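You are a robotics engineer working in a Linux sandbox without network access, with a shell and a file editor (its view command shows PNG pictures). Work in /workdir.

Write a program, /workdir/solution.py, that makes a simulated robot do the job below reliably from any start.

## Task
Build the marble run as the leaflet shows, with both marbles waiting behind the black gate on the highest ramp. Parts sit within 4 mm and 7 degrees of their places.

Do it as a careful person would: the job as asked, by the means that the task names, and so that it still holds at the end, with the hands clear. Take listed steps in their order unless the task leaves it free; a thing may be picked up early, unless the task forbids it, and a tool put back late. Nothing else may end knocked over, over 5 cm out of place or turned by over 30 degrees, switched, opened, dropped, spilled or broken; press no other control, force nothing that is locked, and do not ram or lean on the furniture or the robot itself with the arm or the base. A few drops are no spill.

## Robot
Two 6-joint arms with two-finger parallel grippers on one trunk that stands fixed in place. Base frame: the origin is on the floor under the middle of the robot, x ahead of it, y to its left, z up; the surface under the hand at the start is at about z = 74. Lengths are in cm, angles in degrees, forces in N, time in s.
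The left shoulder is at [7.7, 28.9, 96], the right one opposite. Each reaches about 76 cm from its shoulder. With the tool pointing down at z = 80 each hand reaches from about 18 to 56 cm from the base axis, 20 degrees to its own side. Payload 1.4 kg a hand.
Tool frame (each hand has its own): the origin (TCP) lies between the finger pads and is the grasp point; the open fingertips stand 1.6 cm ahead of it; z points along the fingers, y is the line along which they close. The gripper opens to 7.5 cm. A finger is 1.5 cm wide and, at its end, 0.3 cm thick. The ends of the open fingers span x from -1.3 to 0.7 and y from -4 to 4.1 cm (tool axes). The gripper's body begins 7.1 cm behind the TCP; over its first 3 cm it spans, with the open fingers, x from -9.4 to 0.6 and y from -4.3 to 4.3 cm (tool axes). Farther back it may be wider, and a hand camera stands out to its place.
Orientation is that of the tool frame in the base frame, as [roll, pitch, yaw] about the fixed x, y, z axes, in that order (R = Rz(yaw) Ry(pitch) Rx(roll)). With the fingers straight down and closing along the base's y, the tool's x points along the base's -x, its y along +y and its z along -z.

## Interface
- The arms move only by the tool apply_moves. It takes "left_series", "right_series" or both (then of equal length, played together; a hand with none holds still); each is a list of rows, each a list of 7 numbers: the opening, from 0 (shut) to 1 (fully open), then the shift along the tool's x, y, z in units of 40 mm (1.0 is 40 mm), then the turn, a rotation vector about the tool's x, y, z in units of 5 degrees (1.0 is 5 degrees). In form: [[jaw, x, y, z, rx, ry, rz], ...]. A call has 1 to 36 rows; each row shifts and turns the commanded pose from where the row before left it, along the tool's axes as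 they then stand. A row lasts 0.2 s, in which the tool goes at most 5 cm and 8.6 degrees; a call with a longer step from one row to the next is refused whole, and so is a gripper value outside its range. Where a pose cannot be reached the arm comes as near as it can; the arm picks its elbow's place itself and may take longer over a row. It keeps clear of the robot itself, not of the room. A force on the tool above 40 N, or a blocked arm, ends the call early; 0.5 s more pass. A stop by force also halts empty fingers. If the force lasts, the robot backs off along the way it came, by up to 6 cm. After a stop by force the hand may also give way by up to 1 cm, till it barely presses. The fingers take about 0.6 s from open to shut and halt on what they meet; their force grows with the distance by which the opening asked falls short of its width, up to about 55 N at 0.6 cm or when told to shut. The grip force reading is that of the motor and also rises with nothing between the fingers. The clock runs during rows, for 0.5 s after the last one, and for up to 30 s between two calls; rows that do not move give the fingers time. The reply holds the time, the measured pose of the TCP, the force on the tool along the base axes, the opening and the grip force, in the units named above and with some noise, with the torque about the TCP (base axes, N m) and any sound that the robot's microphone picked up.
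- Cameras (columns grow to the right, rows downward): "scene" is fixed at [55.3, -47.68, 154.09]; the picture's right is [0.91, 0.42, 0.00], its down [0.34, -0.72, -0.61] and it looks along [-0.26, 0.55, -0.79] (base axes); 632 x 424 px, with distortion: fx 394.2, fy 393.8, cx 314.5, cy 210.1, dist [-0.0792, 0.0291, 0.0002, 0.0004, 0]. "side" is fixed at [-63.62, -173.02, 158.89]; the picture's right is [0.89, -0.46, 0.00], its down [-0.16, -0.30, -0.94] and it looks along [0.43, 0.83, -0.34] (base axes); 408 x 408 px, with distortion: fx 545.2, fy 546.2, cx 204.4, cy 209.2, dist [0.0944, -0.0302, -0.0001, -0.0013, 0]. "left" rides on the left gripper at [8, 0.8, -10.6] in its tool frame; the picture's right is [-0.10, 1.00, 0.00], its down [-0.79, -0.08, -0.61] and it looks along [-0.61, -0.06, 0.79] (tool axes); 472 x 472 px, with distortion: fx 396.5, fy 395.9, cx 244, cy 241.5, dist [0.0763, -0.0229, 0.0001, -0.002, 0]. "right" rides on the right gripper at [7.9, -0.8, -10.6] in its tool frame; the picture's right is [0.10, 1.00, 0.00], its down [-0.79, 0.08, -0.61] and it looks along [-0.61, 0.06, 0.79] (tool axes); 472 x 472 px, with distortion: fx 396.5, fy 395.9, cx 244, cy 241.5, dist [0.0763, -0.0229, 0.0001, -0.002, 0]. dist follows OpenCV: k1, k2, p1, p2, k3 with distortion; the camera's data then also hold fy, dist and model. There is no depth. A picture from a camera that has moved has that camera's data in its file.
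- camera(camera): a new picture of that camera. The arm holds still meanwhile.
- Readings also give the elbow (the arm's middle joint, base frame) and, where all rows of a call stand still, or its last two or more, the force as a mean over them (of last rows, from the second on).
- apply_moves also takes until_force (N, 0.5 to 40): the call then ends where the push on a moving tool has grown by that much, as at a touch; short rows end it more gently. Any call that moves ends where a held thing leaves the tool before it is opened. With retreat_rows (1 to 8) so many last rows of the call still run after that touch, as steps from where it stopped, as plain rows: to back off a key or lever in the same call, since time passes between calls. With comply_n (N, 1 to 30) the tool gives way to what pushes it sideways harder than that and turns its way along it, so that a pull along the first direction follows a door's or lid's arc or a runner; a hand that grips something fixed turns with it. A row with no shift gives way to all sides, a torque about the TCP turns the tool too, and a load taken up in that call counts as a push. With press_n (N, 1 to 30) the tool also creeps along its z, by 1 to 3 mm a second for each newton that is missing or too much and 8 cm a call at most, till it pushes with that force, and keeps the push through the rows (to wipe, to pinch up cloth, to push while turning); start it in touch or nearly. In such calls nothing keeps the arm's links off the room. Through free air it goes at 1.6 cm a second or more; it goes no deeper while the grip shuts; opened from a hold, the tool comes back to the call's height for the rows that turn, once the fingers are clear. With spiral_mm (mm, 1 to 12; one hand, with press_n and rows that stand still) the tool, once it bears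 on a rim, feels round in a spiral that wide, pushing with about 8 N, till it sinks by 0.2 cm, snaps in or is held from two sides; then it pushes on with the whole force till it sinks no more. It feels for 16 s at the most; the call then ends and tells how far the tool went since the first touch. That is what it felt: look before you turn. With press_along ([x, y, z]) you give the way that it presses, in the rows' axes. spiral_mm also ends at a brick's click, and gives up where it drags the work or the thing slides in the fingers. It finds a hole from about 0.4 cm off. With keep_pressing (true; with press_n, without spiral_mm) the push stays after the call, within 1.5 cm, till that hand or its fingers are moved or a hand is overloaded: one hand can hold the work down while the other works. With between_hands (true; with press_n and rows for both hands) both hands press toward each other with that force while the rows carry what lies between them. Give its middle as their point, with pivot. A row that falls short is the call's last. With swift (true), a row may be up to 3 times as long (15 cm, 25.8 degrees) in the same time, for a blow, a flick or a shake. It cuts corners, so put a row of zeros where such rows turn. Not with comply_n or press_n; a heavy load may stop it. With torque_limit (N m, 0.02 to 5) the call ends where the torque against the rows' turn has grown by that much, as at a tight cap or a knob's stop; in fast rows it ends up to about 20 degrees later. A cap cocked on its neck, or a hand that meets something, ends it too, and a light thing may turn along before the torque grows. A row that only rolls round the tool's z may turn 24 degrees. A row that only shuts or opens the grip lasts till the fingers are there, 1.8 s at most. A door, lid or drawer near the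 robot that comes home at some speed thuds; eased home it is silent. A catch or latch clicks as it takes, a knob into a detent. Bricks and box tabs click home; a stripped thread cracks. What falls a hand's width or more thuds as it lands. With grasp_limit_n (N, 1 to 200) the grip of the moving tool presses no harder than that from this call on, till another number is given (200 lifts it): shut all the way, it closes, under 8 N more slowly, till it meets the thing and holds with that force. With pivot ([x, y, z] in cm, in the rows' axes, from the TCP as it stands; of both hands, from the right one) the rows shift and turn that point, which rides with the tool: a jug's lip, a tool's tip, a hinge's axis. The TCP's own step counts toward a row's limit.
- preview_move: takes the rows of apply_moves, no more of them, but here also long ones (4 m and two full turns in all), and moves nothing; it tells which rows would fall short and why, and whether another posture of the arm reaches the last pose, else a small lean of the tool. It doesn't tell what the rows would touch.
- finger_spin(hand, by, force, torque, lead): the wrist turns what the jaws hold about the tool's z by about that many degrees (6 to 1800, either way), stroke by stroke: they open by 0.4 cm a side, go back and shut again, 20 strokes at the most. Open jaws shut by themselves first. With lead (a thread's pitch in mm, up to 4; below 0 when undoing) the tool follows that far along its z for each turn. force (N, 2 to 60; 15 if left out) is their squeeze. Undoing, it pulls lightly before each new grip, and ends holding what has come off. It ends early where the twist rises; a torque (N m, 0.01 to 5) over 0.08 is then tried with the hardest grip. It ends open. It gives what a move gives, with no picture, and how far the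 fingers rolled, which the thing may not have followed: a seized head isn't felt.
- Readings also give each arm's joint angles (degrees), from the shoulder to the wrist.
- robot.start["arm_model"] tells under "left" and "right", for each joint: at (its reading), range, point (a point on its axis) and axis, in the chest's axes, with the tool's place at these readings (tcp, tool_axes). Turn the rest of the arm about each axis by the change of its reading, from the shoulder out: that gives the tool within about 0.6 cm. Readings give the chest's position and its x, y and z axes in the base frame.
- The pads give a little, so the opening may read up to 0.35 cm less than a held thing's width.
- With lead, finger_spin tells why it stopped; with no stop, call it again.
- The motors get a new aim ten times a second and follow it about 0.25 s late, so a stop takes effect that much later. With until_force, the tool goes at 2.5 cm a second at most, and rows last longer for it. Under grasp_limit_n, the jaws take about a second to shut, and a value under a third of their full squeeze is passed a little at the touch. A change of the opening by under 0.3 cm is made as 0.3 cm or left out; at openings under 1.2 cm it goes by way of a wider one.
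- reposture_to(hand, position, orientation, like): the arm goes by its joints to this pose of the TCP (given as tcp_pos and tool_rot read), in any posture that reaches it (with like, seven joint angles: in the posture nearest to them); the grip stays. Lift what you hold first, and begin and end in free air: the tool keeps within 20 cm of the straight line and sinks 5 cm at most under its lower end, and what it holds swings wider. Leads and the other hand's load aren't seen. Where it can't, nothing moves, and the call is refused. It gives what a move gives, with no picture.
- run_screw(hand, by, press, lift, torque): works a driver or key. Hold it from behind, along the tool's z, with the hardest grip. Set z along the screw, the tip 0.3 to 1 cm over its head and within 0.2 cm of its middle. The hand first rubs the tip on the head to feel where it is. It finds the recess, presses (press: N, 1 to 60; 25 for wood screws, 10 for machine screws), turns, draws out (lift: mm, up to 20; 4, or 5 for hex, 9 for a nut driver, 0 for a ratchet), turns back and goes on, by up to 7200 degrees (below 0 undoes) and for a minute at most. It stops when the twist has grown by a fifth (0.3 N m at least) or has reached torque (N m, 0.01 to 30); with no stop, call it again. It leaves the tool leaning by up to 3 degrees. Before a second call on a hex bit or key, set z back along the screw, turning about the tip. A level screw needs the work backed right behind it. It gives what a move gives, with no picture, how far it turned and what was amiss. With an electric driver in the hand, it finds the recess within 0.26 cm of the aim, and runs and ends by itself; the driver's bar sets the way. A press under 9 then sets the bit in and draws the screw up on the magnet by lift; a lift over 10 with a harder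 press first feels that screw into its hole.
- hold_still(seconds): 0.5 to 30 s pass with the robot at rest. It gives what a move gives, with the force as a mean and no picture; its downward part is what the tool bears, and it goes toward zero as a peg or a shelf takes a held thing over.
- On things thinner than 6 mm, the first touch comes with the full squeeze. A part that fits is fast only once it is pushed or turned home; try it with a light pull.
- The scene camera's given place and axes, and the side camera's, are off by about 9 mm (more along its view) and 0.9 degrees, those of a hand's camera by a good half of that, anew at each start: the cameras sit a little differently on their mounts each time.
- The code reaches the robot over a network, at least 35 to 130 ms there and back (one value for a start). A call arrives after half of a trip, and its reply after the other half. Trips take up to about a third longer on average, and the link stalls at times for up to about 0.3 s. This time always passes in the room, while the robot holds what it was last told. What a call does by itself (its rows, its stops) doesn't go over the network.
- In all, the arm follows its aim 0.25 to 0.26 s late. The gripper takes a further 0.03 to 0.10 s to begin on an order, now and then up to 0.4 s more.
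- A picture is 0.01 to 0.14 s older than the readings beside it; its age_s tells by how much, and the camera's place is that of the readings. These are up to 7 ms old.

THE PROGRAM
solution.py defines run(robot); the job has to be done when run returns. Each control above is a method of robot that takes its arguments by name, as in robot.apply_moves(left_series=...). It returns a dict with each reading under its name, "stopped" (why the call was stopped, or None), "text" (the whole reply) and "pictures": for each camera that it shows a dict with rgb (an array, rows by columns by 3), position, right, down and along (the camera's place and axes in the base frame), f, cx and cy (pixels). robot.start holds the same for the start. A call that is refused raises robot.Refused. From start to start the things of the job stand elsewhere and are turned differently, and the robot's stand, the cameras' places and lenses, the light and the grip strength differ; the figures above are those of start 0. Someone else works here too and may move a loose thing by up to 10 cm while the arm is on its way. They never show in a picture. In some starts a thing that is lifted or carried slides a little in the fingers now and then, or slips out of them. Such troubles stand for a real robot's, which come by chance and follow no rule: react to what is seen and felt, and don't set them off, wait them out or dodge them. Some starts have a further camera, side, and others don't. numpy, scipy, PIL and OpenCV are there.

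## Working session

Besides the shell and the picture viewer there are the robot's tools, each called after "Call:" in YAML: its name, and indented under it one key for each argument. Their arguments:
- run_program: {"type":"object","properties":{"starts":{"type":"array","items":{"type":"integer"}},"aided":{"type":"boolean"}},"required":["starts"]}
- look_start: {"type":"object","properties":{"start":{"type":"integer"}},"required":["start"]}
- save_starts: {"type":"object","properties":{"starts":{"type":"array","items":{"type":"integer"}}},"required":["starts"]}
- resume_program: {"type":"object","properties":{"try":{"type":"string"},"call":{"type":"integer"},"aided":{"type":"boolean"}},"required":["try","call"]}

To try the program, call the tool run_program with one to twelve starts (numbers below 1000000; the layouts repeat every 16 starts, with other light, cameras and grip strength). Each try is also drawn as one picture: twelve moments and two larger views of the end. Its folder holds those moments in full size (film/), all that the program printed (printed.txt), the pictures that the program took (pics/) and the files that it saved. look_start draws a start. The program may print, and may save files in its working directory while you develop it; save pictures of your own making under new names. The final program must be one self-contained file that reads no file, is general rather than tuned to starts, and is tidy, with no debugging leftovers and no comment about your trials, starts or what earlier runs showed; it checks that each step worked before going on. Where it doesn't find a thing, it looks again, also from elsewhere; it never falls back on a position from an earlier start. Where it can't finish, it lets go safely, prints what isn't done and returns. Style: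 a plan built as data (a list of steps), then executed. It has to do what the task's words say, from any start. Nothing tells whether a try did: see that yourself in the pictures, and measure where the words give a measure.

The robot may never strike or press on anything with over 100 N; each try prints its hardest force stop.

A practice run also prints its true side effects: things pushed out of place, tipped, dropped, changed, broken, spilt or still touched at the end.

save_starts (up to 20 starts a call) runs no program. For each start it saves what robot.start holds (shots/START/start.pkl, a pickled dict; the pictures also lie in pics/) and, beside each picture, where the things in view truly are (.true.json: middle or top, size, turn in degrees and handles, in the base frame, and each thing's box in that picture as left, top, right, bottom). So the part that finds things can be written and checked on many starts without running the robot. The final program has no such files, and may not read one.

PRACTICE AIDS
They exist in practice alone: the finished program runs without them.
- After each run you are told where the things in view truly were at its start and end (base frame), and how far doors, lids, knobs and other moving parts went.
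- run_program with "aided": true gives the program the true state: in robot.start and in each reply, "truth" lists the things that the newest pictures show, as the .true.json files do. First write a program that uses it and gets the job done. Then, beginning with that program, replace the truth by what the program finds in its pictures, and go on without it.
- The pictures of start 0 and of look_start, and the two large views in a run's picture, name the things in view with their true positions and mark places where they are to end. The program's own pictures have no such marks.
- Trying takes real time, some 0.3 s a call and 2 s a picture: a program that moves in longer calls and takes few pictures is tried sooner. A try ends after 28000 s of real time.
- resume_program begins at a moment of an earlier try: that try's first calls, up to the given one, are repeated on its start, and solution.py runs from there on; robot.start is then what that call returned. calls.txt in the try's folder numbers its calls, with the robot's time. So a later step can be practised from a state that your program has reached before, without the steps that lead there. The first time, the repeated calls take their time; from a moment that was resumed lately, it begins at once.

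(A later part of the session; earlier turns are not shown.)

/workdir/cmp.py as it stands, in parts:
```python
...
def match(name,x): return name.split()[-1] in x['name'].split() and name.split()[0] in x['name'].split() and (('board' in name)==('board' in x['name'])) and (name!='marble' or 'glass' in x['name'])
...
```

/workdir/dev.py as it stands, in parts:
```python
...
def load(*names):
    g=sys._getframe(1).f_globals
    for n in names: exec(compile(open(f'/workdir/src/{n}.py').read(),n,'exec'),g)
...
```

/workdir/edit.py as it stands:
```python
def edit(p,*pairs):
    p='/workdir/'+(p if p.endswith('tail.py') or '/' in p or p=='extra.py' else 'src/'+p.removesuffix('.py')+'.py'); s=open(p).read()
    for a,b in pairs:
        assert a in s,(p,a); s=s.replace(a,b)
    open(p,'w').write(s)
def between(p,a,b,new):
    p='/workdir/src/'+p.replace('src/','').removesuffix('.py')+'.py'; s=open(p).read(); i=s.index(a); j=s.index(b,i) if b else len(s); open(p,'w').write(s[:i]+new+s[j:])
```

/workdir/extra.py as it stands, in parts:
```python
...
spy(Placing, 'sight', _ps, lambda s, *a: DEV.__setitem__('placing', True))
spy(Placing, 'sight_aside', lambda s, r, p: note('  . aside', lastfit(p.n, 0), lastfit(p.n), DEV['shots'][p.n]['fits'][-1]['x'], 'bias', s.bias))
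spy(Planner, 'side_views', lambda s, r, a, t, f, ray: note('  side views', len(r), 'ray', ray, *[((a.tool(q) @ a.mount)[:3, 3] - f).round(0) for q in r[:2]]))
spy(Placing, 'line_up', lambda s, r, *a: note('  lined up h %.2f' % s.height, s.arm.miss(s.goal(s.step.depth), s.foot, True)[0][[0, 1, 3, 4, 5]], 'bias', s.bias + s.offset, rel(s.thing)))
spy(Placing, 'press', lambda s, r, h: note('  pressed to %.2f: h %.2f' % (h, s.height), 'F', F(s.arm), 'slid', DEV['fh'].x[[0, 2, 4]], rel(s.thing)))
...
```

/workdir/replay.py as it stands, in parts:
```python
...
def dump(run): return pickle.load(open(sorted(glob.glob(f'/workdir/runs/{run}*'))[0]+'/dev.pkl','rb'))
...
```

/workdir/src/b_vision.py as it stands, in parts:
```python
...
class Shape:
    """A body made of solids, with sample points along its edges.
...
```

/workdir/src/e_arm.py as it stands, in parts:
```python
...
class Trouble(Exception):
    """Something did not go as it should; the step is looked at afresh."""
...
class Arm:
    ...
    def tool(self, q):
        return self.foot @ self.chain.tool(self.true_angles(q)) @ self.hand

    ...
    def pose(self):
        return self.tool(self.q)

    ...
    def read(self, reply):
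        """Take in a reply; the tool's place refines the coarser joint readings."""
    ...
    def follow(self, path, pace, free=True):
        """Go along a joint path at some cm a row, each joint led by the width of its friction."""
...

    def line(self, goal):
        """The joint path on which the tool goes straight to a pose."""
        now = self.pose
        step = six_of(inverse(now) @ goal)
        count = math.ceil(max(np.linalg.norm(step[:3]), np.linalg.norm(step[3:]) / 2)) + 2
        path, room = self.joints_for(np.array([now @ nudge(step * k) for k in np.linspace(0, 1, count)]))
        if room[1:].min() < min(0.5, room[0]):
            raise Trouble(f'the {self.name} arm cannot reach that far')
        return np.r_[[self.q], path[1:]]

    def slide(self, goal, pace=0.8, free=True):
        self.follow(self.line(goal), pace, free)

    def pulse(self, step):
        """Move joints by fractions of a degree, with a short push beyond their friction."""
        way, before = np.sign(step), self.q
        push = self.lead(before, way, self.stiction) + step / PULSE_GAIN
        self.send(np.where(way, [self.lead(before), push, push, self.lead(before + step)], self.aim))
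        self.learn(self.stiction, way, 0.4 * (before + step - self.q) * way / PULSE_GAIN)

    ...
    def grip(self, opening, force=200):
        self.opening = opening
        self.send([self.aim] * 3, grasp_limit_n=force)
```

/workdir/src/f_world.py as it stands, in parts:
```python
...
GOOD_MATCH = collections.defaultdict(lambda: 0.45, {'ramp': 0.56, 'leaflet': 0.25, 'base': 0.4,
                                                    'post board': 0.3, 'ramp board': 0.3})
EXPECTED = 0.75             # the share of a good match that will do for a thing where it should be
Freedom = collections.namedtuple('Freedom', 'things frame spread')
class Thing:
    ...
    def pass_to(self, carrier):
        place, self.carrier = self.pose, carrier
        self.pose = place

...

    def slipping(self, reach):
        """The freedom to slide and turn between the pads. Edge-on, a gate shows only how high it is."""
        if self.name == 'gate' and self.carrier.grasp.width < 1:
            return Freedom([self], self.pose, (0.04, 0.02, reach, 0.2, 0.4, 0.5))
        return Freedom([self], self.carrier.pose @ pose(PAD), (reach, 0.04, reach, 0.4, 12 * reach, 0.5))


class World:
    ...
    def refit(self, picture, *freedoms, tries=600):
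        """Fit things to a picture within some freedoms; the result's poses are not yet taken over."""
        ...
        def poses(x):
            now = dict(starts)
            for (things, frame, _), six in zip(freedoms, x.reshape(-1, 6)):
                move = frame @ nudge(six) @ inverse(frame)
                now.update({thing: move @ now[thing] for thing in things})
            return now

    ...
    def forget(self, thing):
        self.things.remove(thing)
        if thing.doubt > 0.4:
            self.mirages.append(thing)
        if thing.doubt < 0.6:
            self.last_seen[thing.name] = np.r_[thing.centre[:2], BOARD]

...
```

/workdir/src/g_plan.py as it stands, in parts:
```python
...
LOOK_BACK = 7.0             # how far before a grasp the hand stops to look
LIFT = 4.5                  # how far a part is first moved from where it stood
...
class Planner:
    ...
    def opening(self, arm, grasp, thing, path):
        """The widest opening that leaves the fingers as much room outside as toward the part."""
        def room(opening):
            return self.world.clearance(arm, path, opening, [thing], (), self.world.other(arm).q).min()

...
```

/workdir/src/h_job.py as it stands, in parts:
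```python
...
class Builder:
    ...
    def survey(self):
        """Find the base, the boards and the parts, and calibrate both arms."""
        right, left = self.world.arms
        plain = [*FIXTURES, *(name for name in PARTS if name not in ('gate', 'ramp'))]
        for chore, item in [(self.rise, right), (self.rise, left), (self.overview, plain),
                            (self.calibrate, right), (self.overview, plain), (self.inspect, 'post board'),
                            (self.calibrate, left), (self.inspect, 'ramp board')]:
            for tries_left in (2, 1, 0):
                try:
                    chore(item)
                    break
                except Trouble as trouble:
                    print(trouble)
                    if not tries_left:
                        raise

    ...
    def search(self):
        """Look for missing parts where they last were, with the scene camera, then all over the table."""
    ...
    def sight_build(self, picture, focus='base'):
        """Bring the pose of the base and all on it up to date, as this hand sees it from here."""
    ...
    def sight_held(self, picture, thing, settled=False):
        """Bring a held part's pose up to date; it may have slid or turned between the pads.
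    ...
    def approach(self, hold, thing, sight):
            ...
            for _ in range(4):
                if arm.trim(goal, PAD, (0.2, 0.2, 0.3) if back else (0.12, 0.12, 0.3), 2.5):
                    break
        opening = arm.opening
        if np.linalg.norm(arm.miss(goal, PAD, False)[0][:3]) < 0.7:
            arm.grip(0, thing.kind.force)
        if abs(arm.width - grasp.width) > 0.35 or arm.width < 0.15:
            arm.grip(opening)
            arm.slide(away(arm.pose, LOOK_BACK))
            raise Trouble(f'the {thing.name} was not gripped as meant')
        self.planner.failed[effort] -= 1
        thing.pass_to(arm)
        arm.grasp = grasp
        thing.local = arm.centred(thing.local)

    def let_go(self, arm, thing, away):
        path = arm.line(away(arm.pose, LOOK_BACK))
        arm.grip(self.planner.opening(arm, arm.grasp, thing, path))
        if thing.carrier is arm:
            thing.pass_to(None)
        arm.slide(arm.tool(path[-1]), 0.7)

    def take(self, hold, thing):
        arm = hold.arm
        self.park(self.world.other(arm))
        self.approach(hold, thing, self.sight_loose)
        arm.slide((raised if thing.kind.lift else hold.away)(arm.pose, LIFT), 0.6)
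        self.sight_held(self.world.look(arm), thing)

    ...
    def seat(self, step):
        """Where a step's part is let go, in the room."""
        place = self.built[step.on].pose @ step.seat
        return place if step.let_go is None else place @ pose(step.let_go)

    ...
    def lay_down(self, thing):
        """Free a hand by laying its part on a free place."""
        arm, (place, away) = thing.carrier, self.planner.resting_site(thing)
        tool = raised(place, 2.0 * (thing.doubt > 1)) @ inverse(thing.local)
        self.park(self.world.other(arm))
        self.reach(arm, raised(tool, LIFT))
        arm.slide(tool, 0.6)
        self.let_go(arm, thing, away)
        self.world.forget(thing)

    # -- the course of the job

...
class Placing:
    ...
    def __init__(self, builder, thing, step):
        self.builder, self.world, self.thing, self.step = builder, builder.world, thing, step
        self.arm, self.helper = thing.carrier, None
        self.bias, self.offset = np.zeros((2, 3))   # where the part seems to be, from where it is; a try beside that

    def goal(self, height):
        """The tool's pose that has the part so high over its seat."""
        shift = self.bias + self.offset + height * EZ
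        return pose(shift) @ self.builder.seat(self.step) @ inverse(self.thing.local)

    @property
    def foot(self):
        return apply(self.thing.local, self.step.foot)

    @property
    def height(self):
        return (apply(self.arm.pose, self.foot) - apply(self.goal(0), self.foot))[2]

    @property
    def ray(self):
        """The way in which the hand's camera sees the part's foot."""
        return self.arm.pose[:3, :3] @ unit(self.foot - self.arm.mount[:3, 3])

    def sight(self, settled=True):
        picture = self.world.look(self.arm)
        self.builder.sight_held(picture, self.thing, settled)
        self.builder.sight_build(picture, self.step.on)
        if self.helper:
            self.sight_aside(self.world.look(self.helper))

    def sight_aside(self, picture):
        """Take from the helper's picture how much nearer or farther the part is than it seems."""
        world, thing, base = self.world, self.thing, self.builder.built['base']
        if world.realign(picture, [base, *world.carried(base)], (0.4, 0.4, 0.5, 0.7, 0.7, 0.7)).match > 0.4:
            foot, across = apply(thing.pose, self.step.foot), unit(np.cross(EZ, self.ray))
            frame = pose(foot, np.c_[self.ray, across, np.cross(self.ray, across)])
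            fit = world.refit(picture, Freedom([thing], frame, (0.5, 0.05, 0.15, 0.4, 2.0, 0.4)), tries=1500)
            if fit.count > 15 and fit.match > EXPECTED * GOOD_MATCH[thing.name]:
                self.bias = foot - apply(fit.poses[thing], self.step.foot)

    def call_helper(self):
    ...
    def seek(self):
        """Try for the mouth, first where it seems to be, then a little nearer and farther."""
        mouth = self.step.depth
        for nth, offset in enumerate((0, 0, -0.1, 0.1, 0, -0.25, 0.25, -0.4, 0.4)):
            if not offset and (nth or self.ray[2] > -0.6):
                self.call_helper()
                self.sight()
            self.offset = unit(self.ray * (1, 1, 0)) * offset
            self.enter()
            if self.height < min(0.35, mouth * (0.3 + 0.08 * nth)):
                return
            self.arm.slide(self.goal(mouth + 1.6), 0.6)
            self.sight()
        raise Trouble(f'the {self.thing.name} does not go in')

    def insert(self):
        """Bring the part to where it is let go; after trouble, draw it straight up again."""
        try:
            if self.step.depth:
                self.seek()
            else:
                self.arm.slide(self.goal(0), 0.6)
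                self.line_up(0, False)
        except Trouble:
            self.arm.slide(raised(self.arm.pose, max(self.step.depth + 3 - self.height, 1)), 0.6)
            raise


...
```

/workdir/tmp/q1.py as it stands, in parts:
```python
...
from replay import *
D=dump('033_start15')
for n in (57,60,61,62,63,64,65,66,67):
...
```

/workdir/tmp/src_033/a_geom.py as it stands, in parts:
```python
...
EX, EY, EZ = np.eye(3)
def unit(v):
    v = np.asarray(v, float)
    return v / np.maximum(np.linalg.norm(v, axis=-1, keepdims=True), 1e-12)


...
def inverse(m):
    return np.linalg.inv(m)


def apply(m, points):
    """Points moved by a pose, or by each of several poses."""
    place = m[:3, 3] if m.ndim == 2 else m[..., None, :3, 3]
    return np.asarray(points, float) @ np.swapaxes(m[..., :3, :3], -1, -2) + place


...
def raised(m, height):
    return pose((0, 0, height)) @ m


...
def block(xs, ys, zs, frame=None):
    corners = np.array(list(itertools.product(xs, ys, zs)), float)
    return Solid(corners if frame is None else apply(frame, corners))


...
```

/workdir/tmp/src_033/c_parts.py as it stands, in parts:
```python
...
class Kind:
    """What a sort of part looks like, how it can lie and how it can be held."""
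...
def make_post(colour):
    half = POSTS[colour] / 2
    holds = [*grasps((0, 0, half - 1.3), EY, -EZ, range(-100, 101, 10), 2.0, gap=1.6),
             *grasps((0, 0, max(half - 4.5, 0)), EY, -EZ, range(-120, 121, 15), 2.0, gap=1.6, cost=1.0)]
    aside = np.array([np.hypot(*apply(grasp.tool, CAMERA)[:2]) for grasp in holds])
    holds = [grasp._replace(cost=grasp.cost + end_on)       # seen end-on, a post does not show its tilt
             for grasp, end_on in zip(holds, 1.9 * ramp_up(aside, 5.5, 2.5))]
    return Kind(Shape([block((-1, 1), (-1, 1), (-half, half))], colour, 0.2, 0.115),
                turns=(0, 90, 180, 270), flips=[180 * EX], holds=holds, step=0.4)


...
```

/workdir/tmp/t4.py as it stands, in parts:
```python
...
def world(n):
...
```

```bash
cd /workdir && ./lg 034_start15 | cut -c1-190 | sed -n '121,175p'; ./lg 034_start15 WORK -v | grep "aside" | sed -n '1,12p;20,27p' | cut -c1-150
```

```text
[942c 438p 340s] grip right 0 .31
[944c 439p 340s] held by right .84/50 [-.01 -. -.06 .01 -.3 -.45]
[944c 439p 340s] WORK gate
[944c 439p 340s] route gate [40.33 10.72 79.9] ['pass left 5.9 [-1. . 3.7] [.9 . -.5]', 'put left 3.7 [-1. . 3.7] [.9 . -.5]']
[947c 440p 340s] held by right .86/50 [-.01 -. -. .01 -.35 -.49]
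[949c 441p 341s] held by left .82/112 [.49 -.41 .59 .03 .02 .03]
[952c 442p 341s] held by left .81/104 [-.1 .13 -.17 -.09 .25 .03]
[954c 442p 341s] grip left 0 2.29
[955c 442p 341s] grip right 4.2 4.21
[958c 443p 341s] held by left .89/73 [.14 -. -.16 -.08 .46 .14]
[958c 443p 341s] WORK gate
[958c 443p 342s] route gate [31.57 -.92 108.3] ['put left 3.9 [-.9 . 3.7] [.9 -. -.5]']
[960c 444p 342s] TROUBLE the base is not where it was
[961c 444p 342s] grip left 0 2.29
[964c 445p 347s] WORK gate
[964c 445p 347s] route gate [18.6 42.85 119.81] ['put left 2.7 [.8 -. 3.7] [-.9 . -.5]']
[965c 445p 347s] resync right
[968c 446p 348s] side views 42 ray [.38 -.92 -.12] [-21. -12. 8.] [-21. -12. 8.]
[998c 466p 359s] lined up h 2.15 [-.03 .02 -.75 .04 -.02] bias [.09 -.21 -.05] TRUE [-1.6 6.04 18.9] yaw 0 tilt 1 err [.04 .01 -.1]
[1003c 468p 360s] pressed to .27: h 1.38 F [-3.1 1.2 -1.3] slid [-. . .] TRUE [-1.15 6.05 18.2] yaw -1 tilt 2 err [-.2 -.01 -.01]
[1006c 470p 362s] side views 41 ray [.37 -.92 -.14] [-21. -12. 8.] [-21. -12. 8.]
[1018c 478p 366s] lined up h 1.51 [.02 .03 -.87 .19 -.16] bias [.06 -.15 -.07] TRUE [-1.73 5.99 18.2] yaw 0 tilt 1 err [-. .01 -.06]
[1023c 480p 367s] pressed to .27: h .23 F [1.6 .2 -.1] slid [-. . -.] TRUE [-1.82 6.03 16.9] yaw -1 tilt 0 err [.04 .02 -.07]
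[1027c 482p 368s] pressed to -.40: h .08 F [-4.8 1.2 -1.3] slid [-. . .] TRUE [-1.51 6. 16.8] yaw -1 tilt 1 err [-.05 .02 -.08]
[1029c 482p 368s] grip left 6.0 5.98
[1031c 483p 369s] CHECK gate right .64/338/0.1 .59/83/0.6 .63/83/0.6 [-.01 .01 -.12 .39 1.54 .04] TRUE [-1.82 6.03 16.8] yaw -1 tilt 4 err [.09 .02 .06]
[1031c 483p 369s] WORK first marble
[1031c 483p 369s] route marble [34.78 -33.25 76.05] ['take right 1.8 [-.2 . .9] [. . -1.]', 'put right 2.0 [-.2 . .9] [. . -1.]']
[1034c 484p 369s] loose marble [35.09 -33.24 75.76] .80/51 [.29 . -.17 . . .02]
[1036c 485p 370s] loose marble [35.11 -33.25 75.77] .84/51 [.03 -.01 -.05 -. . .]
[1038c 485p 370s] grip right 0 2.39
[1040c 486p 370s] held by right .85/34 [.14 .01 -.34 -.01 -.06 -.01]
[1040c 486p 370s] WORK first marble
[1040c 486p 370s] route marble [34.86 -33.12 80.39] ['put right 2.5 [-.1 -. .6] [-. -. -1.]']
[1057c 494p 375s] lined up h .31 [-.03 .03 -.21 .45 .22] bias [. . .] TRUE [3.05 6.3 18.5] yaw 11 tilt 31 err [-.09 -.27 .13]
[1058c 494p 375s] grip right 6.1 6.08
[1060c 495p 375s] CHECK first marble right .58/438/0.1 .52/32/0.6 .55/32/0.6 [-.03 .03 .02 . -. -.] TRUE [-.39 6.03 16.4] yaw 176 tilt 150 err [-.09 -.05 .]
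[1060c 495p 375s] WORK second marble
[1060c 495p 376s] route marble [45.55 -19.81 75.15] ['take right 1.8 [-.2 . .9] [. . -1.]', 'put right 3.1 [-.2 . .9] [. . -1.]']
[1063c 496p 376s] loose marble [45.5 -20. 74.87] .64/51 [-.05 -.19 -.28 . . .03]
[1065c 497p 376s] loose marble [45.67 -19.88 74.67] .74/51 [.17 .12 -.2 . . .02]
[1067c 497p 376s] grip right 0 2.39
[1069c 498p 376s] held by right .85/35 [.21 .01 -.44 -. -.05 -.]
[1069c 498p 376s] WORK second marble
[1069c 498p 377s] route marble [45.32 -19.96 79.35] ['put right 2.9 [-. -. .5] [-. -. -1.]']
[1076c 501p 379s] lined up h .12 [.02 .06 .21 .68 .1] bias [. . .] TRUE [3.1 6.17 18.4] yaw -160 tilt 45 err [-.13 -.1 -.05]
[1077c 501p 379s] grip right 5.5 5.49
[1079c 502p 379s] CHECK second marble right .50/380/0.1 .53/40/0.8 .54/40/0.8 [-.01 -.17 -. . -. .] TRUE [2.11 6.19 16.7] yaw -116 tilt 70 err [.22 -.17 -.07]
[1079c 502p 379s] WORK cup
[1082c 503p 380s] CHECK cup right .48/1730/0.5 .40/103/0.6 .42/109/0.6 [-.07 -.03 -.01 -.09 -.11 -.] TRUE [6. 6.47 1.4] yaw 178 tilt 0 err [. .13 .]
[1082c 503p 381s] CHECK ramp on the blue post right .49/1708/0.5 .65/389/0.7 .65/389/0.7 [.12 .06 -.02 .97 -.43 -1.31] TRUE [5.95 -1.67 5.] yaw 88 tilt 0 err [.05 .07 -.05]
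[1082c 503p 381s] CHECK ramp on the green post right .49/1708/0.5 .66/325/0.6 .66/325/0.6 [.01 .09 -.11 .38 -.29 -.65] TRUE [-1.67 -5.95 8.6] yaw -2 tilt 0 err [.08 -.04 -.05]
[1082c 503p 382s] CHECK ramp on the yellow post right .50/1708/0.5 .66/189/0.4 .66/189/0.4 [.01 -.03 -.03 -.4 -.26 -.54] TRUE [-5.95 1.67 12.2] yaw -92 tilt 0 err [-.07 -.06 -.05]
[1082c 503p 382s] CHECK ramp on the red post right .50/1704/0.5 .67/311/0.6 .68/311/0.6 [.05 -.12 -.07 .73 -.35 -.02] TRUE [1.67 5.95 15.8] yaw -180 tilt 0 err [-.15 .07 -.05]
[1082c 503p 383s] CHECK first marble hidden .57/1698/0.4 .20/8/0.2 .11/8/0.2 TRUE [-.39 6.03 16.4] yaw 176 tilt 150 err [-.09 .11 -.13]
[301c 107p 4s] . aside .52/1429 .63/331 [.3 -.04 -.08 .23 -.34 .15] bias [-.25 -.01 .2]
[304c 109p 5s] . aside .47/1144 .54/364 [.49 -.01 -.06 -.09 -.23 -.28] bias [-.42 -.07 .25]
[307c 111p 6s] . aside .48/1154 .59/363 [.56 -. -.1 .08 -.35 -.33] bias [-.47 -.1 .31]
[310c 113p 7s] . aside .48/1156 .59/365 [.58 -.01 -.1 .06 -.35 -.24] bias [-.49 -.09 .33]
[313c 115p 8s] . aside .47/1158 .57/366 [.61 .01 -.11 .06 -.42 -.37] bias [-.5 -.1 .35]
[316c 117p 10s] . aside .47/1160 .57/365 [.62 . -.11 .14 -.49 -.28] bias [-.52 -.11 .35]
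[319c 119p 11s] . aside .47/1155 .59/358 [.6 -. -.13 -.04 -.37 -.38] bias [-.49 -.09 .36]
[322c 121p 12s] . aside .46/1163 .52/379 [.6 -.01 -.21 -.09 .53 .14] bias [-.46 -.08 .43]
[325c 123p 13s] . aside .47/1170 .59/365 [.61 . -.14 -.04 -.38 -.32] bias [-.5 -.1 .37]
[328c 125p 14s] . aside .46/1163 .59/367 [.62 . -.13 .14 -.34 -.32] bias [-.51 -.1 .37]
[333c 127p 15s] . aside .42/1002 .65/370 [.09 -.03 .1 -.3 .17 -.45] bias [-.13 .01 -.05]
[337c 129p 16s] . aside .45/826 .64/374 [-. -.04 .02 -.5 -.4 .07] bias [-.02 .04 -.02]
[506c 194p 63s] . aside .54/1872 .61/95 [-.09 -.01 .05 .01 .29 -.02] bias [.06 .02 -.08]
[509c 196p 64s] . aside .53/1869 .62/95 [.11 .01 -.34 -.01 -.72 .03] bias [.05 -. .35]
[512c 198p 66s] . aside .54/1860 .62/95 [.12 .02 -.33 -.02 -.87 .03] bias [.04 -.01 .35]
[515c 200p 67s] . aside .53/1865 .63/95 [.09 .01 -.36 -. -.16 .04] bias [.08 .01 .36]
[520c 202p 68s] . aside .53/1842 .28/85 [.03 .01 -.07 -.01 -2.6 -.01] bias [.08 .01 .36]
[523c 204p 69s] . aside .54/1840 .31/85 [-.04 .01 -.05 .01 2.66 -.01] bias [.08 .01 .36]
[526c 206p 71s] . aside .55/1801 .29/85 [-.04 .01 -.04 .01 2.2 -.] bias [.08 .01 .36]
[529c 208p 72s] . aside .55/1782 .25/86 [-.02 -. -.07 -.02 -2.16 .01] bias [.08 .01 .36]
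```

```bash
cd /workdir && python3 view.py 034_start15 3 0.85 125 181 200 201 202 426 | cut -c1-200
```

```text
125; left; base+blue +green+yello+cup+ramp+ramp 0.46/1163; ramp 0.59/367
181; right; base+blue +green+yello+red p+cup+ramp+ramp+ramp 0.66/477; ramp 0.59/398
200; left; base+blue +green+yello+red p+cup+ramp+ramp+ramp+ramp 0.53/1865; gate 0.63/95
201; right; gate 0.48/26; base+blue +green+yello+red p+cup+ramp+ramp+ramp+ramp 0.64/526
202; left; base+blue +green+yello+red p+cup+ramp+ramp+ramp+ramp 0.53/1842; gate 0.28/85
426; right; gate 0.22/33; gate 0.30/36
```

View /workdir/tmp/m.png

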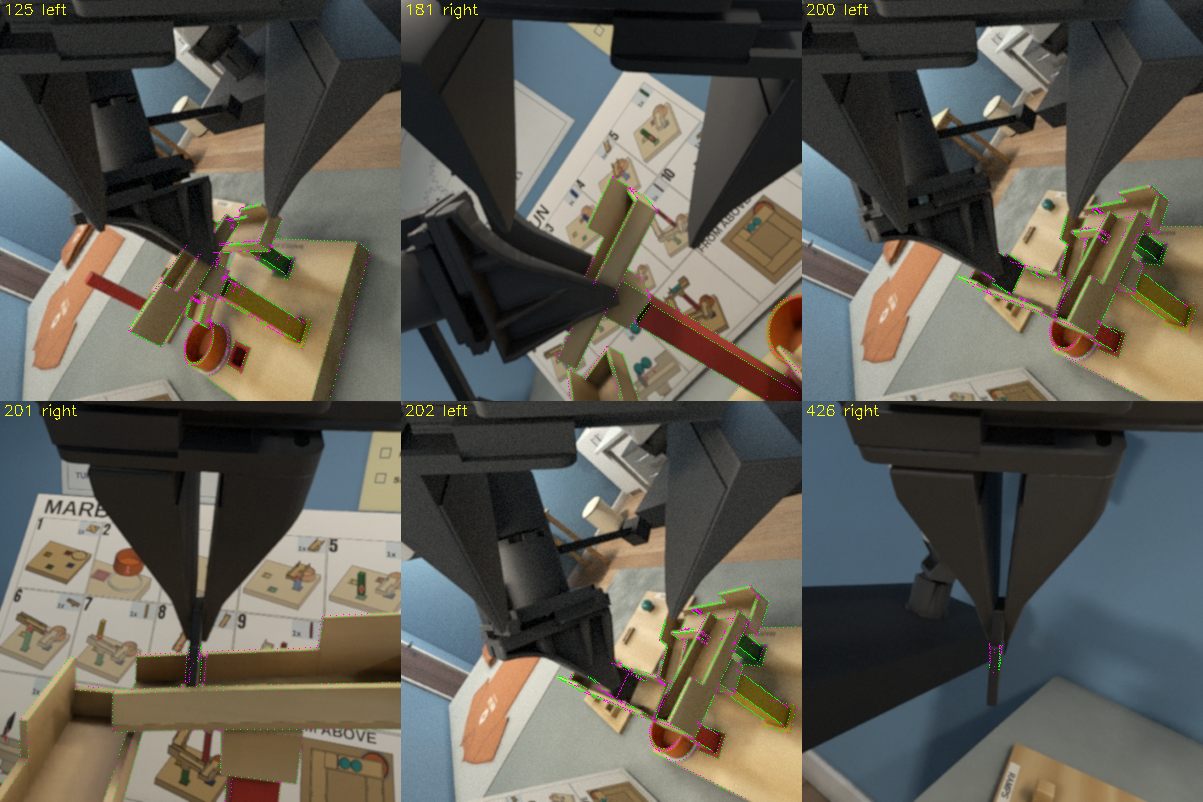

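```bash
cd /workdir && python3 - <<'E'
from dev import *
D=pickle.load(open('runs/034_start15/dev.pkl','rb'))
last=None
for n,S in D['shots'].items():
    b=[t for t in S['truth'] if t['name']=='marble run base']
    if b:
        v=(round(b[0]['centre'][0],1),round(b[0]['centre'][1],1),b[0]['yaw'])
        if v!=last: print(n,S['call'],S['arm'],v); last=v
for s in D['sends']:
    if 890<=s[-1]<=962: print(s[-1],s[0],len(s[3]),s[1].round(0),'->',s[4].round(0),s[5])
E
sed -n '1,400p' runs/034_start15/calls.txt | head -0; grep -n "^9[0-3][0-9]\b" runs/034_start15/calls.txt | cut -c1-100 | head -5; python3 view.py 034_start15 5 0.55 428 429 430 431 432 433 434 435 436 444 | cut -c1-200
```

```text
105 297 right (46.5, -4.5, -81.0)
215 542 right (46.6, -4.5, -81.0)
237 576 right (46.5, -4.5, -81.0)
361 782 right (46.6, -4.5, -81.0)
426 896 right (44.1, -4.2, -65.0)
891 right 8 [ 36.  35.  70.  35. 108.  17.] -> [ 36.  35.  67.  38. 108.  17.] [-2.9 -2.  -2.6]
892 right 3 [ 36.  35.  67.  38. 108.  17.] -> [ 36.  35.  67.  38. 108.  17.] [-2.5 -2.9 -2.5]
893 left 29 [ 28. -12. 131.   2.  81. -67.] -> [-43. -38.  87.  75.  90.  -1.] [-1.4  0.7  0.2]
895 right 40 [ 36.  35.  67.  38. 108.  17.] -> [ 37.   8.  97.  51.  53. -79.] [-3.8 -1.1 -3. ]
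897 right 3 [ 37.   8.  97.  51.  53. -79.] -> [ 37.   8.  97.  51.  53. -79.] [-2.9 -2.  -3.7]
898 right 6 [ 37.   8.  97.  51.  53. -79.] -> [ 37.   8.  97.  51.  52. -80.] [-0.6 -0.5 -1.4]
900 right 3 [ 37.   8.  97.  51.  52. -80.] -> [ 37.   8.  97.  51.  52. -80.] [-0.8 -0.8 -1.7]
901 right 30 [ 37.   8.  97.  51.  52. -80.] -> [ 49.  53.  38.  58. 110.  41.] [-6.  -6.9 -3.8]
902 right 15 [ 49.  53.  38.  58. 110.  41.] -> [ 49.  65.  38.  58. 110.  41.] [-3.6 -5.  -1.1]
903 right 13 [ 49.  65.  38.  58. 110.  41.] -> [ 49.  65.  44.  47. 112.  40.] [-2.4 -2.8  4.2]
905 right 3 [ 49.  65.  44.  47. 112.  40.] -> [ 50.  65.  44.  47. 112.  40.] [ 0.9 -0.3  0.9]
906 right 15 [ 50.  65.  44.  47. 112.  40.] -> [ 51.  58.  41.  57. 113.  41.] [-5.7 -7.4 -2. ]
907 right 8 [ 51.  58.  41.  57. 113.  41.] -> [ 53.  52.  40.  63. 114.  44.] [-4.4 -5.9 -3.4]
908 right 30 [ 53.  52.  40.  63. 114.  44.] -> [-42. -39.  88.  75.  90.   0.] [ 0.8  1.  -4.8]
910 right 22 [-42. -39.  88.  75.  90.   0.] -> [ 43.  20. 109.  60.  88.  13.] [-1.4 -1.9 -2.3]
912 right 22 [ 43.  20. 109.  60.  88.  13.] -> [-42. -38.  87.  75.  90.  -0.] [-3.  -2.1 -2.1]
913 left 22 [-43. -38.  87.  75.  90.  -1.] -> [17. 26. 61. 79. 76. 21.] [-3.8  0.3 -3.8]
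914 left 11 [17. 26. 61. 79. 76. 21.] -> [17. 52. 60. 80. 77. 21.] [-1.7 -0.5 -0.8]
916 left 11 [17. 52. 60. 80. 77. 21.] -> [17. 27. 61. 79. 77. 21.] [ 0.5  0.2 -1.7]
917 left 21 [17. 27. 61. 79. 77. 21.] -> [-43. -38.  87.  75.  90.   0.] [ 2.  -3.7 -1.2]
918 right 24 [-42. -38.  87.  75.  90.  -0.] -> [ 60.   9. 104.  75.  91.   0.] [-1.8 -2.7 -3.3]
920 right 17 [ 60.   9. 104.  75.  91.   0.] -> [11. 34. 66. 82. 76.  6.] [-0.1 -0.1 -0.3]
921 right 9 [11. 34. 66. 82. 76.  6.] -> [10. 46. 66. 82. 76.  6.] [-4.  -0.2 -1.7]
923 right 12 [10. 46. 66. 82. 76.  6.] -> [  3.   5. 107.  76.  91.   3.] [ 0.   0.  -1.5]
925 right 9 [  3.   5. 107.  76.  91.   3.] -> [ 3. 14. 97. 62. 92.  3.] [0.4 0.3 0.2]
927 right 9 [ 3. 14. 97. 62. 92.  3.] -> [ 3. 26. 88. 44. 92.  3.] [-2.5 -1.2 -2.1]
929 right 19 [ 3. 26. 88. 44. 92.  3.] -> [-43. -39.  87.  75.  90.  -0.] [-1.6 -1.3  2.8]
930 left 19 [-43. -38.  87.  75.  90.   0.] -> [  1.  -2. 104.  78.  86.   8.] [-0.9  0.4 -2.3]
931 left 7 [  1.  -2. 104.  78.  86.   8.] -> [  2.  10. 104.  79.  86.   8.] [ 0.2  0.6 -0.7]
933 left 7 [  2.  10. 104.  79.  86.   8.] -> [  2.  -2. 104.  78.  86.   8.] [-0.8  1.1 -1.5]
934 left 19 [  2.  -2. 104.  78.  86.   8.] -> [-42. -38.  86.  75.  91.   0.] [-0.6  1.2 -2.3]
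935 right 30 [-43. -39.  87.  75.  90.  -0.] -> [ 57.  36.  68.  43. 114.  44.] [-0.5 -0.4 -1. ]
936 right 10 [ 57.  36.  68.  43. 114.  44.] -> [ 57.  48.  69.  43. 114.  44.] [1.6 4.  0.6]
938 right 9 [ 57.  48.  69.  43. 114.  44.] -> [ 56.  51.  70.  37. 114.  42.] [-1.6 -1.2 -1.7]
939 right 4 [ 56.  51.  70.  37. 114.  42.] -> [ 56.  51.  70.  36. 114.  42.] [ 1.2  2.4 -0.4]
941 right 11 [ 56.  51.  70.  36. 114.  42.] -> [ 55.  56.  70.  31. 112.  39.] [0.4 0.5 0.1]
942 right 3 [ 55.  56.  70.  31. 112.  39.] -> [ 55.  56.  70.  31. 113.  40.] [-0.2  1.5  0.3]
943 right 13 [ 55.  56.  70.  31. 113.  40.] -> [ 55.  52.  67.  38. 113.  39.] [ 1.3  3.1 -0.9]
945 right 23 [ 55.  52.  67.  38. 113.  39.] -> [ 45. -25. 107.  18.  96.  56.] [-0.6 -0.3 -2.3]
946 right 10 [ 45. -25. 107.  18.  96.  56.] -> [ 46. -29. 140. -10.  96.  57.] [-1.2  1.2 -3.2]
948 left 27 [-42. -38.  86.  75.  91.   0.] -> [12.  0. 99. 63. 31. 91.] [-1.7  0.2 -2.7]
950 left 14 [12.  0. 99. 63. 31. 91.] -> [ 19.  -1. 108.  46.  33. 102.] [-1.2  1.6 -1.3]
951 left 4 [ 19.  -1. 108.  46.  33. 102.] -> [ 19.  -1. 108.  46.  33. 102.] [-2.5  0.2 -2.1]
953 left 12 [ 19.  -1. 108.  46.  33. 102.] -> [ 23.   1. 110.  39.  35. 108.] [-2.5  0.3 -1.9]
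954 left 3 [ 23.   1. 110.  39.  35. 108.] -> [ 23.   1. 110.  39.  35. 108.] [-1.3  0.  -0.2]
955 right 3 [ 46. -29. 140. -10.  96.  57.] -> [ 46. -29. 139. -10.  96.  57.] [-1.   0.5 -1.5]
956 right 19 [ 46. -29. 139. -10.  96.  57.] -> [ 48. -48. 143.   5.  99.  57.] [ 0.3 -1.2 -1.4]
957 right 22 [ 48. -48. 143.   5.  99.  57.] -> [-43. -38.  87.  75.  90.  -0.] [-1.   0.4 -5.7]
959 left 33 [ 23.   1. 110.  39.  35. 108.] -> [ 21.  40.  64.  36.  36. -39.] [-3.3 -0.2  0. ]
961 left 3 [ 21.  40.  64.  36.  36. -39.] -> [ 21.  40.  64.  36.  36. -39.] [-1.4 -0.4  0.3]
962 left 31 [ 21.  40.  64.  36.  36. -39.] -> [-41. -38.  86.  75.  91.   0.] [-3.9  2.9 -1.6]
900:900 1555.8 s apply_moves
901:901 1562.8 s apply_moves
902:902 1566.4 s apply_moves
903:903 1569.6 s apply_moves
904:904 1570.4 s reposture_to
428; None
429; right
430; left
431; right
432; right; marbl 0.62/51
433; right; marbl 0.62/51; marbl 0.67/30
434; right; marbl 0.62/51
435; right
436; left
444; left; gate 0.89/73; base+blue +green+yello+red p+cup+ramp+ramp+ramp+ramp 0.13/325
```

View /workdir/tmp/m.png

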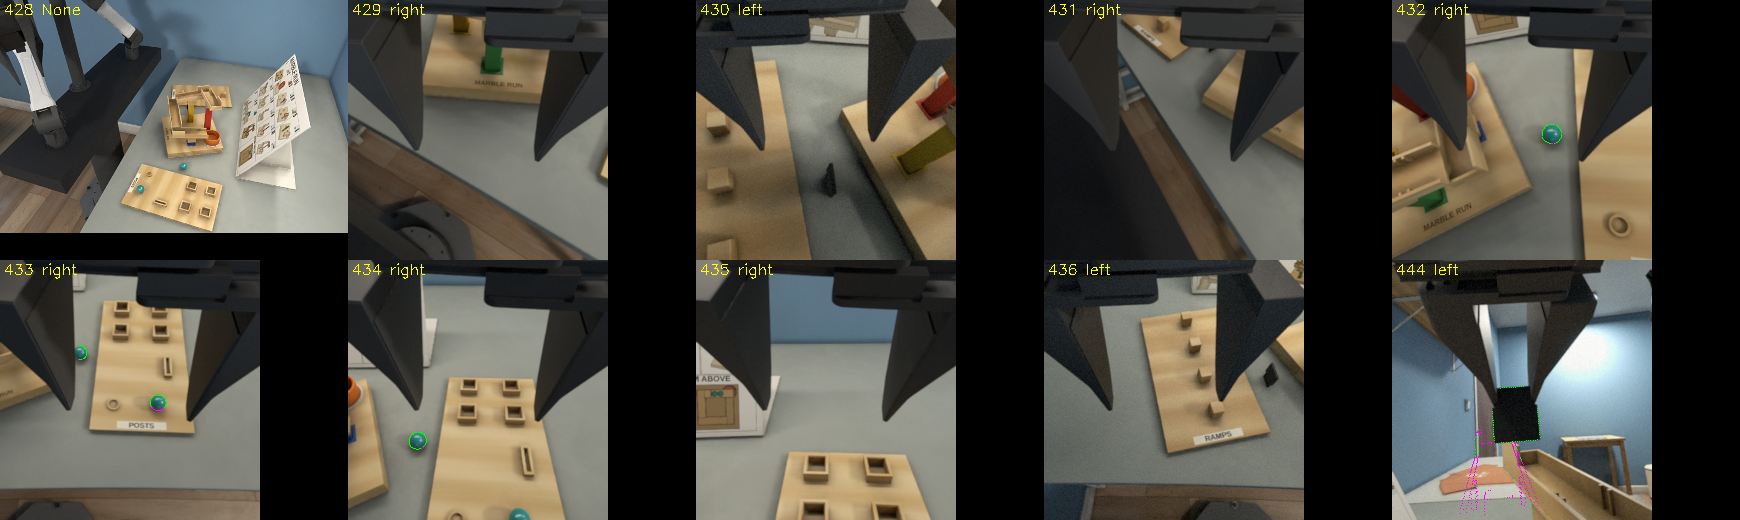

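```bash
cd /workdir && python3 - <<'E'
from edit import *
edit('e_arm',('''    def line(self, goal):
        """The joint path on which the tool goes straight to a pose."""''','''    def line(self, goal, partly=False):
        """The joint path on which the tool goes straight to a pose, or partly: as far as it can."""'''),
('''        if room[1:].min() < min(0.5, room[0]):
            raise Trouble(f'the {self.name} arm cannot reach that far')
        return np.r_[[self.q], path[1:]]
''','''        able = np.cumprod(room[1:] >= min(0.5, room[0])) > 0
        if not able[0 if partly else -1]:
            raise Trouble(f'the {self.name} arm cannot reach that far')
        return np.r_[[self.q], path[1:][able]]
'''),
('''    def pulse(self, step):''','''    def retreat(self, away, distance):
        """Draw the hand out of a tight place, as far as it can go."""
        self.follow(self.line(away(self.pose, distance), True), 0.65)

    def pulse(self, step):'''))
edit('f_world',('''    def slipping(self, reach):
        """The freedom to slide and turn between the pads. Edge-on, a gate shows only how high it is."""
        if self.name == 'gate' and self.carrier.grasp.width < 1:
''','''    @property
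    def edge_on(self):
        """Whether it is a gate held by its faces, of which the hand's camera sees only how high it is."""
        return self.name == 'gate' and self.carrier.grasp.width < 1

    def slipping(self, reach):
        """The freedom to slide and turn between the pads."""
        if self.edge_on:
'''))
edit('h_job',
('''            arm.slide(away(arm.pose, LOOK_BACK))
''','''            arm.retreat(away, LOOK_BACK)
'''),
('''        path = arm.line(away(arm.pose, LOOK_BACK))
        arm.grip(self.planner.opening(arm, arm.grasp, thing, path))
        if thing.carrier is arm:
            thing.pass_to(None)
        arm.slide(arm.tool(path[-1]), 0.7)
''','''        arm.grip(self.planner.opening(arm, arm.grasp, thing, arm.line(away(arm.pose, LOOK_BACK), True)))
        if thing.carrier is arm:
            thing.pass_to(None)
        arm.retreat(away, LOOK_BACK)
'''),
('''        arm.slide((raised if thing.kind.lift else hold.away)(arm.pose, LIFT), 0.6)
''','''        arm.retreat(raised if thing.kind.lift else hold.away, LIFT)
'''),
('''        self.let_go(arm, thing, away)
        self.world.forget(thing)
''','''        self.let_go(arm, thing, away)
        thing.doubt = 0.3
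        self.world.forget(thing)
'''),
('''        self.bias, self.offset = np.zeros((2, 3))   # where the part seems to be, from where it is; a try beside that

    def goal(self, height):
        """The tool's pose that has the part so high over its seat."""
        shift = self.bias + self.offset + height * EZ
        return pose(shift) @ self.builder.seat(self.step) @ inverse(self.thing.local)

    @property
    def foot(self):
        return apply(self.thing.local, self.step.foot)
''','''        self.bias = np.eye(4)           # the part's pose as the helper sees it, on its seeming one
        self.offset = np.zeros(3)       # how far beside the mouth the try is aimed

    def goal(self, height):
        """The tool's pose that has the part so high over its seat."""
        place = pose(self.offset + height * EZ) @ self.builder.seat(self.step)
        return place @ inverse(self.thing.local @ self.bias)

    @property
    def foot(self):
        return apply(self.thing.local @ self.bias, self.step.foot)
'''),
('''        self.builder.sight_held(picture, self.thing, settled)
        self.builder.sight_build(picture, self.step.on)
''','''        if not (settled and self.thing.edge_on):
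            self.builder.sight_held(picture, self.thing, settled)
        self.builder.sight_build(picture, self.step.on)
'''),
('''            foot, across = apply(thing.pose, self.step.foot), unit(np.cross(EZ, self.ray))
            frame = pose(foot, np.c_[self.ray, across, np.cross(self.ray, across)])
            fit = world.refit(picture, Freedom([thing], frame, (0.5, 0.05, 0.15, 0.4, 2.0, 0.4)), tries=1500)
            if fit.count > 15 and fit.match > EXPECTED * GOOD_MATCH[thing.name]:
                self.bias = foot - apply(fit.poses[thing], self.step.foot)
''','''            ray, across = self.ray, self.arm.pose[:3, 1]
            frame = pose(apply(thing.pose, self.step.foot), np.c_[ray, across, np.cross(ray, across)])
            spread = (0.5, 0.04, 0.5, 0.3, 6, 0.3) if thing.edge_on else (0.5, 0.04, 0.15, 0.3, 1.5, 0.3)
            fit = world.refit(picture, Freedom([thing], frame, spread), tries=1500)
            if fit.count > 15 and fit.match > 0.85 * GOOD_MATCH[thing.name]:
                self.bias = inverse(thing.pose) @ fit.poses[thing]
'''),
("(nth or self.ray[2] > -0.6):","(nth or self.ray[2] > -0.6 or self.thing.edge_on):"),
('''            self.arm.slide(raised(self.arm.pose, max(self.step.depth + 3 - self.height, 1)), 0.6)
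''','''            self.arm.retreat(raised, self.step.depth + 3)
'''))
edit('h_job',('''            ray, across = self.ray, self.arm.pose[:3, 1]
            frame = pose(apply(thing.pose, self.step.foot), np.c_[ray, across, np.cross(ray, across)])
''','''            ray, up = self.ray, unit(np.cross(self.ray, self.arm.pose[:3, 1]))
            frame = pose(apply(thing.pose, self.step.foot), np.c_[ray, np.cross(up, ray), up])
'''))
edit('extra.py',("'bias', s.bias))","'bias', s.thing.pose[:3, :3] @ (apply(s.bias, s.step.foot) - s.step.foot)))"),("'bias', s.bias + s.offset,","'bias', s.offset - s.thing.pose[:3, :3] @ (apply(s.bias, s.step.foot) - s.step.foot),"))
E
cat > tmp/q2.py <<'E'
import sys; sys.path.insert(0,'/workdir')
from dev import *
import re,glob
rows=[]
for d in sorted(glob.glob('/workdir/runs/0[23]*')):
    try: L=open(d+'/log.txt').read().split('\n'); D=pickle.load(open(d+'/dev.pkl','rb'))
    except Exception: continue
    if int(d.split('/')[-1][:3])<24: continue
    step=None; first=False
    for l in L:
        if ' WORK ' in l: step=l.split('WORK ')[1]; first=True
        if 'lined up' in l and first and 'err' in l:
            first=False
            try:
                n=int(re.match(r'\[\d+c (\d+)p',l)[1]); err=np.array(re.search(r'err \[(.*?)\]',l)[1].split(),float); yaw=float(re.search(r'\](-?\d+)$',l)[1])
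            except Exception: continue
            S=D['shots'][n]; t=[t for t in S['things'] if t[2] in('left','right')]
            if not t: continue
            ray=t[0][1][:3,3]-S['eye'][:3,3]; h=ray[:2]/np.linalg.norm(ray[:2]); c,s=np.cos(np.radians(yaw)),np.sin(np.radians(yaw)); e=np.array([[c,-s],[s,c]])@err[:2]
            rows.append((step,d.split('/')[-1],e@h,h[0]*e[1]-h[1]*e[0],err[2],ray[2]/np.linalg.norm(ray)))
for st in sorted({r[0] for r in rows}):
    R=[r for r in rows if r[0]==st]; print(st,len(R),'along',np.round([r[2] for r in R],2),'across sd %.2f'%np.sqrt(np.mean([r[3]**2 for r in R])))
E
python3 tmp/q2.py
```

```text
blue post 14 along [ 0.14  0.01  0.04  0.18  0.04 -0.06 -0.11  0.01 -0.04  0.53 -0.12  0.    0.09 -0.07] across sd 0.05
cup 15 along [0.06 0.04 0.05 0.04 0.04 0.03 0.11 0.07 0.04 0.01 0.11 0.07 0.1  0.02 0.02] across sd 0.06
first marble 11 along [ 0.35  0.06 -0.13  0.07  0.43  0.06 -0.2  -0.38  0.12 -0.11 -0.27] across sd 0.06
gate 39 along [ 0.19 -0.15 -0.06  0.05  0.04  0.01 -0.03 -0.03 -0.06 -0.06 -0.15 -0.14 -0.14 -0.17  0.06  1.32  0.17  0.2  -0.13 -0.16 -0.05 -0.18  1.3   0.61  0.41  0.28  0.02  0.05  0.09 -0.03 -0.1   0.06  0.77
  0.67  0.52 -0.04  0.01  0.11  0.01] across sd 0.09
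green post 16 along [ 0.11  0.15  0.15 -0.34  0.03  0.07  0.06  0.08  0.19  0.17  0.2  -0.27  0.15  0.13  0.02  0.23] across sd 0.11
ramp on the blue post 13 along [ 0.06 -0.01 -0.09 -0.02  0.12 -0.08 -0.06 -0.02 -0.05 -0.08 -0.01 -0.   -0.07] across sd 0.05
ramp on the green post 13 along [ 0.05  0.1  -0.14 -0.25  0.06 -0.15 -0.03 -0.   -0.09 -0.06 -0.03  0.04  0.04] across sd 0.09
ramp on the red post 12 along [ 0.08 -0.15 -0.28  0.04 -0.09 -0.04 -0.26  0.01 -0.19  0.05 -0.16  0.04] across sd 0.11
ramp on the yellow post 14 along [-0.02  0.19  0.07  0.04 -0.18 -0.18 -0.06 -0.21  0.09  0.06 -0.16 -0.44 -0.46  0.22] across sd 0.19
red post 12 along [0.18 0.07 0.19 0.01 0.08 0.09 0.05 0.18 0.24 0.07 0.25 0.15] across sd 0.06
second marble 7 along [-0.16 -0.11 -0.17 -0.28 -0.07 -0.35 -0.13] across sd 0.13
yellow post 13 along [ 0.13  0.14  0.16  0.11  0.06  0.05  0.2   0.01 -0.06  0.19  0.09  0.16  0.09] across sd 0.05
```

```bash
cd /workdir && python3 - <<'E'
from edit import *
edit('c_parts',("    return Kind(Shape([block((-1, 1), (-1, 1), (-half, half))], colour, 0.2, 0.115),","    return Kind(Shape([block((-0.992, 0.992), (-0.992, 0.992), (-half, half))], colour, 0.2, 0.115),"))
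E
cat > tmp/q3.py <<'E'
import sys; sys.path.insert(0,'/workdir')
from replay import *
D=dump('033_start15')
last=None
for n in range(1,28):
    S=D['shots'][n]; t=[t for t in S['things'] if t[0]=='blue post']; b=[t for t in S['things'] if t[0]=='post board']
    F=[f for f in S['fits'] if 'blue post' in f['names']]
    if F: 
        print(n,S['arm'],t and t[0][1][:3,3].round(2),t and t[0][1][:3,2].round(2),b and b[0][1][:3,3].round(2))
        for f in sorted(F,key=lambda f:-f['match'])[:3] if len(F)>6 else F:
            P=f['poses'][f['names'].index('blue post')]; print('     ',len(f['names']),'%.2f/%d/%.2f'%(f['match'],f['count'],f['share']),P[:3,3].round(2),P[:3,2].round(2),f['spread'][:4].round(2))
E
python3 tmp/q3.py
```

```text
1 None [] [] []
      1 0.54/102/0.74 [ 50.88 -34.77  77.79] [0. 0. 1.] [0.6  0.6  0.02 0.02]
      1 0.53/100/0.72 [ 50.86 -34.32  77.77] [-0.01 -0.16  0.99] [0.6  0.6  0.02 0.02]
      1 0.43/122/0.88 [ 50.64 -34.31  77.74] [ 0.17 -0.14  0.98] [0.6  0.6  0.02 0.02]
7 None [ 50.88 -34.77  77.79] [0. 0. 1.] [ 46.21 -30.73  74.89]
      1 0.53/102/0.74 [ 49.74 -34.72  77.8 ] [ 0. -0.  1.] [0.6  0.6  0.02 0.02]
      1 0.52/105/0.76 [ 49.71 -34.26  77.77] [-0.   -0.16  0.99] [0.6  0.6  0.02 0.02]
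      1 0.47/115/0.83 [ 49.51 -34.26  77.75] [ 0.17 -0.14  0.98] [0.6  0.6  0.02 0.02]
8 right [ 49.71 -34.26  77.77] [-0.   -0.16  0.99] [ 44.92 -31.01  74.9 ]
      1 0.21/123/0.89 [ 49.86 -34.45  77.59] [-0.   -0.15  0.99] [1.2  1.2  0.25 0.6 ]
      1 0.64/113/0.81 [ 49.38 -34.75  78.14] [0.   0.01 1.  ] [0.5 0.5 1.2 8. ]
      1 0.63/115/0.82 [ 49.34 -34.74  78.19] [0.   0.01 1.  ] [0.35 0.35 0.84 5.6 ]
      1 0.63/115/0.82 [ 49.34 -34.74  78.2 ] [0.   0.01 1.  ] [0.15 0.15 0.36 2.4 ]
16 right [ 49.34 -34.76  78.37] [0. 0. 1.] [ 44.85 -31.17  74.9 ]
      8 0.61/492/0.31 [ 49.13 -34.48  78.26] [-0.  0.  1.] [0.5 0.5 0.4 0.8]
      1 0.00/0/0.00 [ 49.13 -34.48  78.26] [-0.  0.  1.] [0.4  0.4  0.25 0.6 ]
17 right [ 49.13 -34.48  78.26] [-0.  0.  1.] [ 44.63 -30.89  74.79]
      8 0.61/391/0.25 [ 49.15 -34.47  78.35] [-0.01  0.    1.  ] [0.5 0.5 0.4 0.8]
25 right [ 49.17 -34.47  78.37] [0. 0. 1.] [ 44.67 -30.88  74.9 ]
      7 0.45/517/0.46 [ 48.87 -34.93  77.53] [-0.    0.04  1.  ] [0.5 0.5 0.4 0.8]
      1 0.64/103/0.74 [ 49.52 -35.18  77.01] [0.04 0.03 1.  ] [0.1  0.1  0.06 1.5 ]
26 right [ 49.53 -35.29  77.85] [ 0.04 -0.01  1.  ] [ 44.37 -31.48  74.9 ]
      7 0.46/671/0.48 [ 50.23 -34.64  77.75] [0.05 0.01 1.  ] [0.5 0.5 0.4 0.8]
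      1 0.59/102/0.74 [ 50.03 -34.66  77.74] [-0.01  0.    1.  ] [0.1  0.1  0.06 1.5 ]
27 right [ 50.03 -34.66  77.74] [-0.01  0.    1.  ] [ 45.13 -30.8   74.75]
      7 0.68/482/0.38 [ 49.96 -34.73  77.82] [-0.01  0.    1.  ] [0.5 0.5 0.4 0.8]
      1 0.77/102/0.73 [ 49.92 -34.76  77.83] [-0.01  0.02  1.  ] [0.1  0.1  0.06 1.5 ]
```

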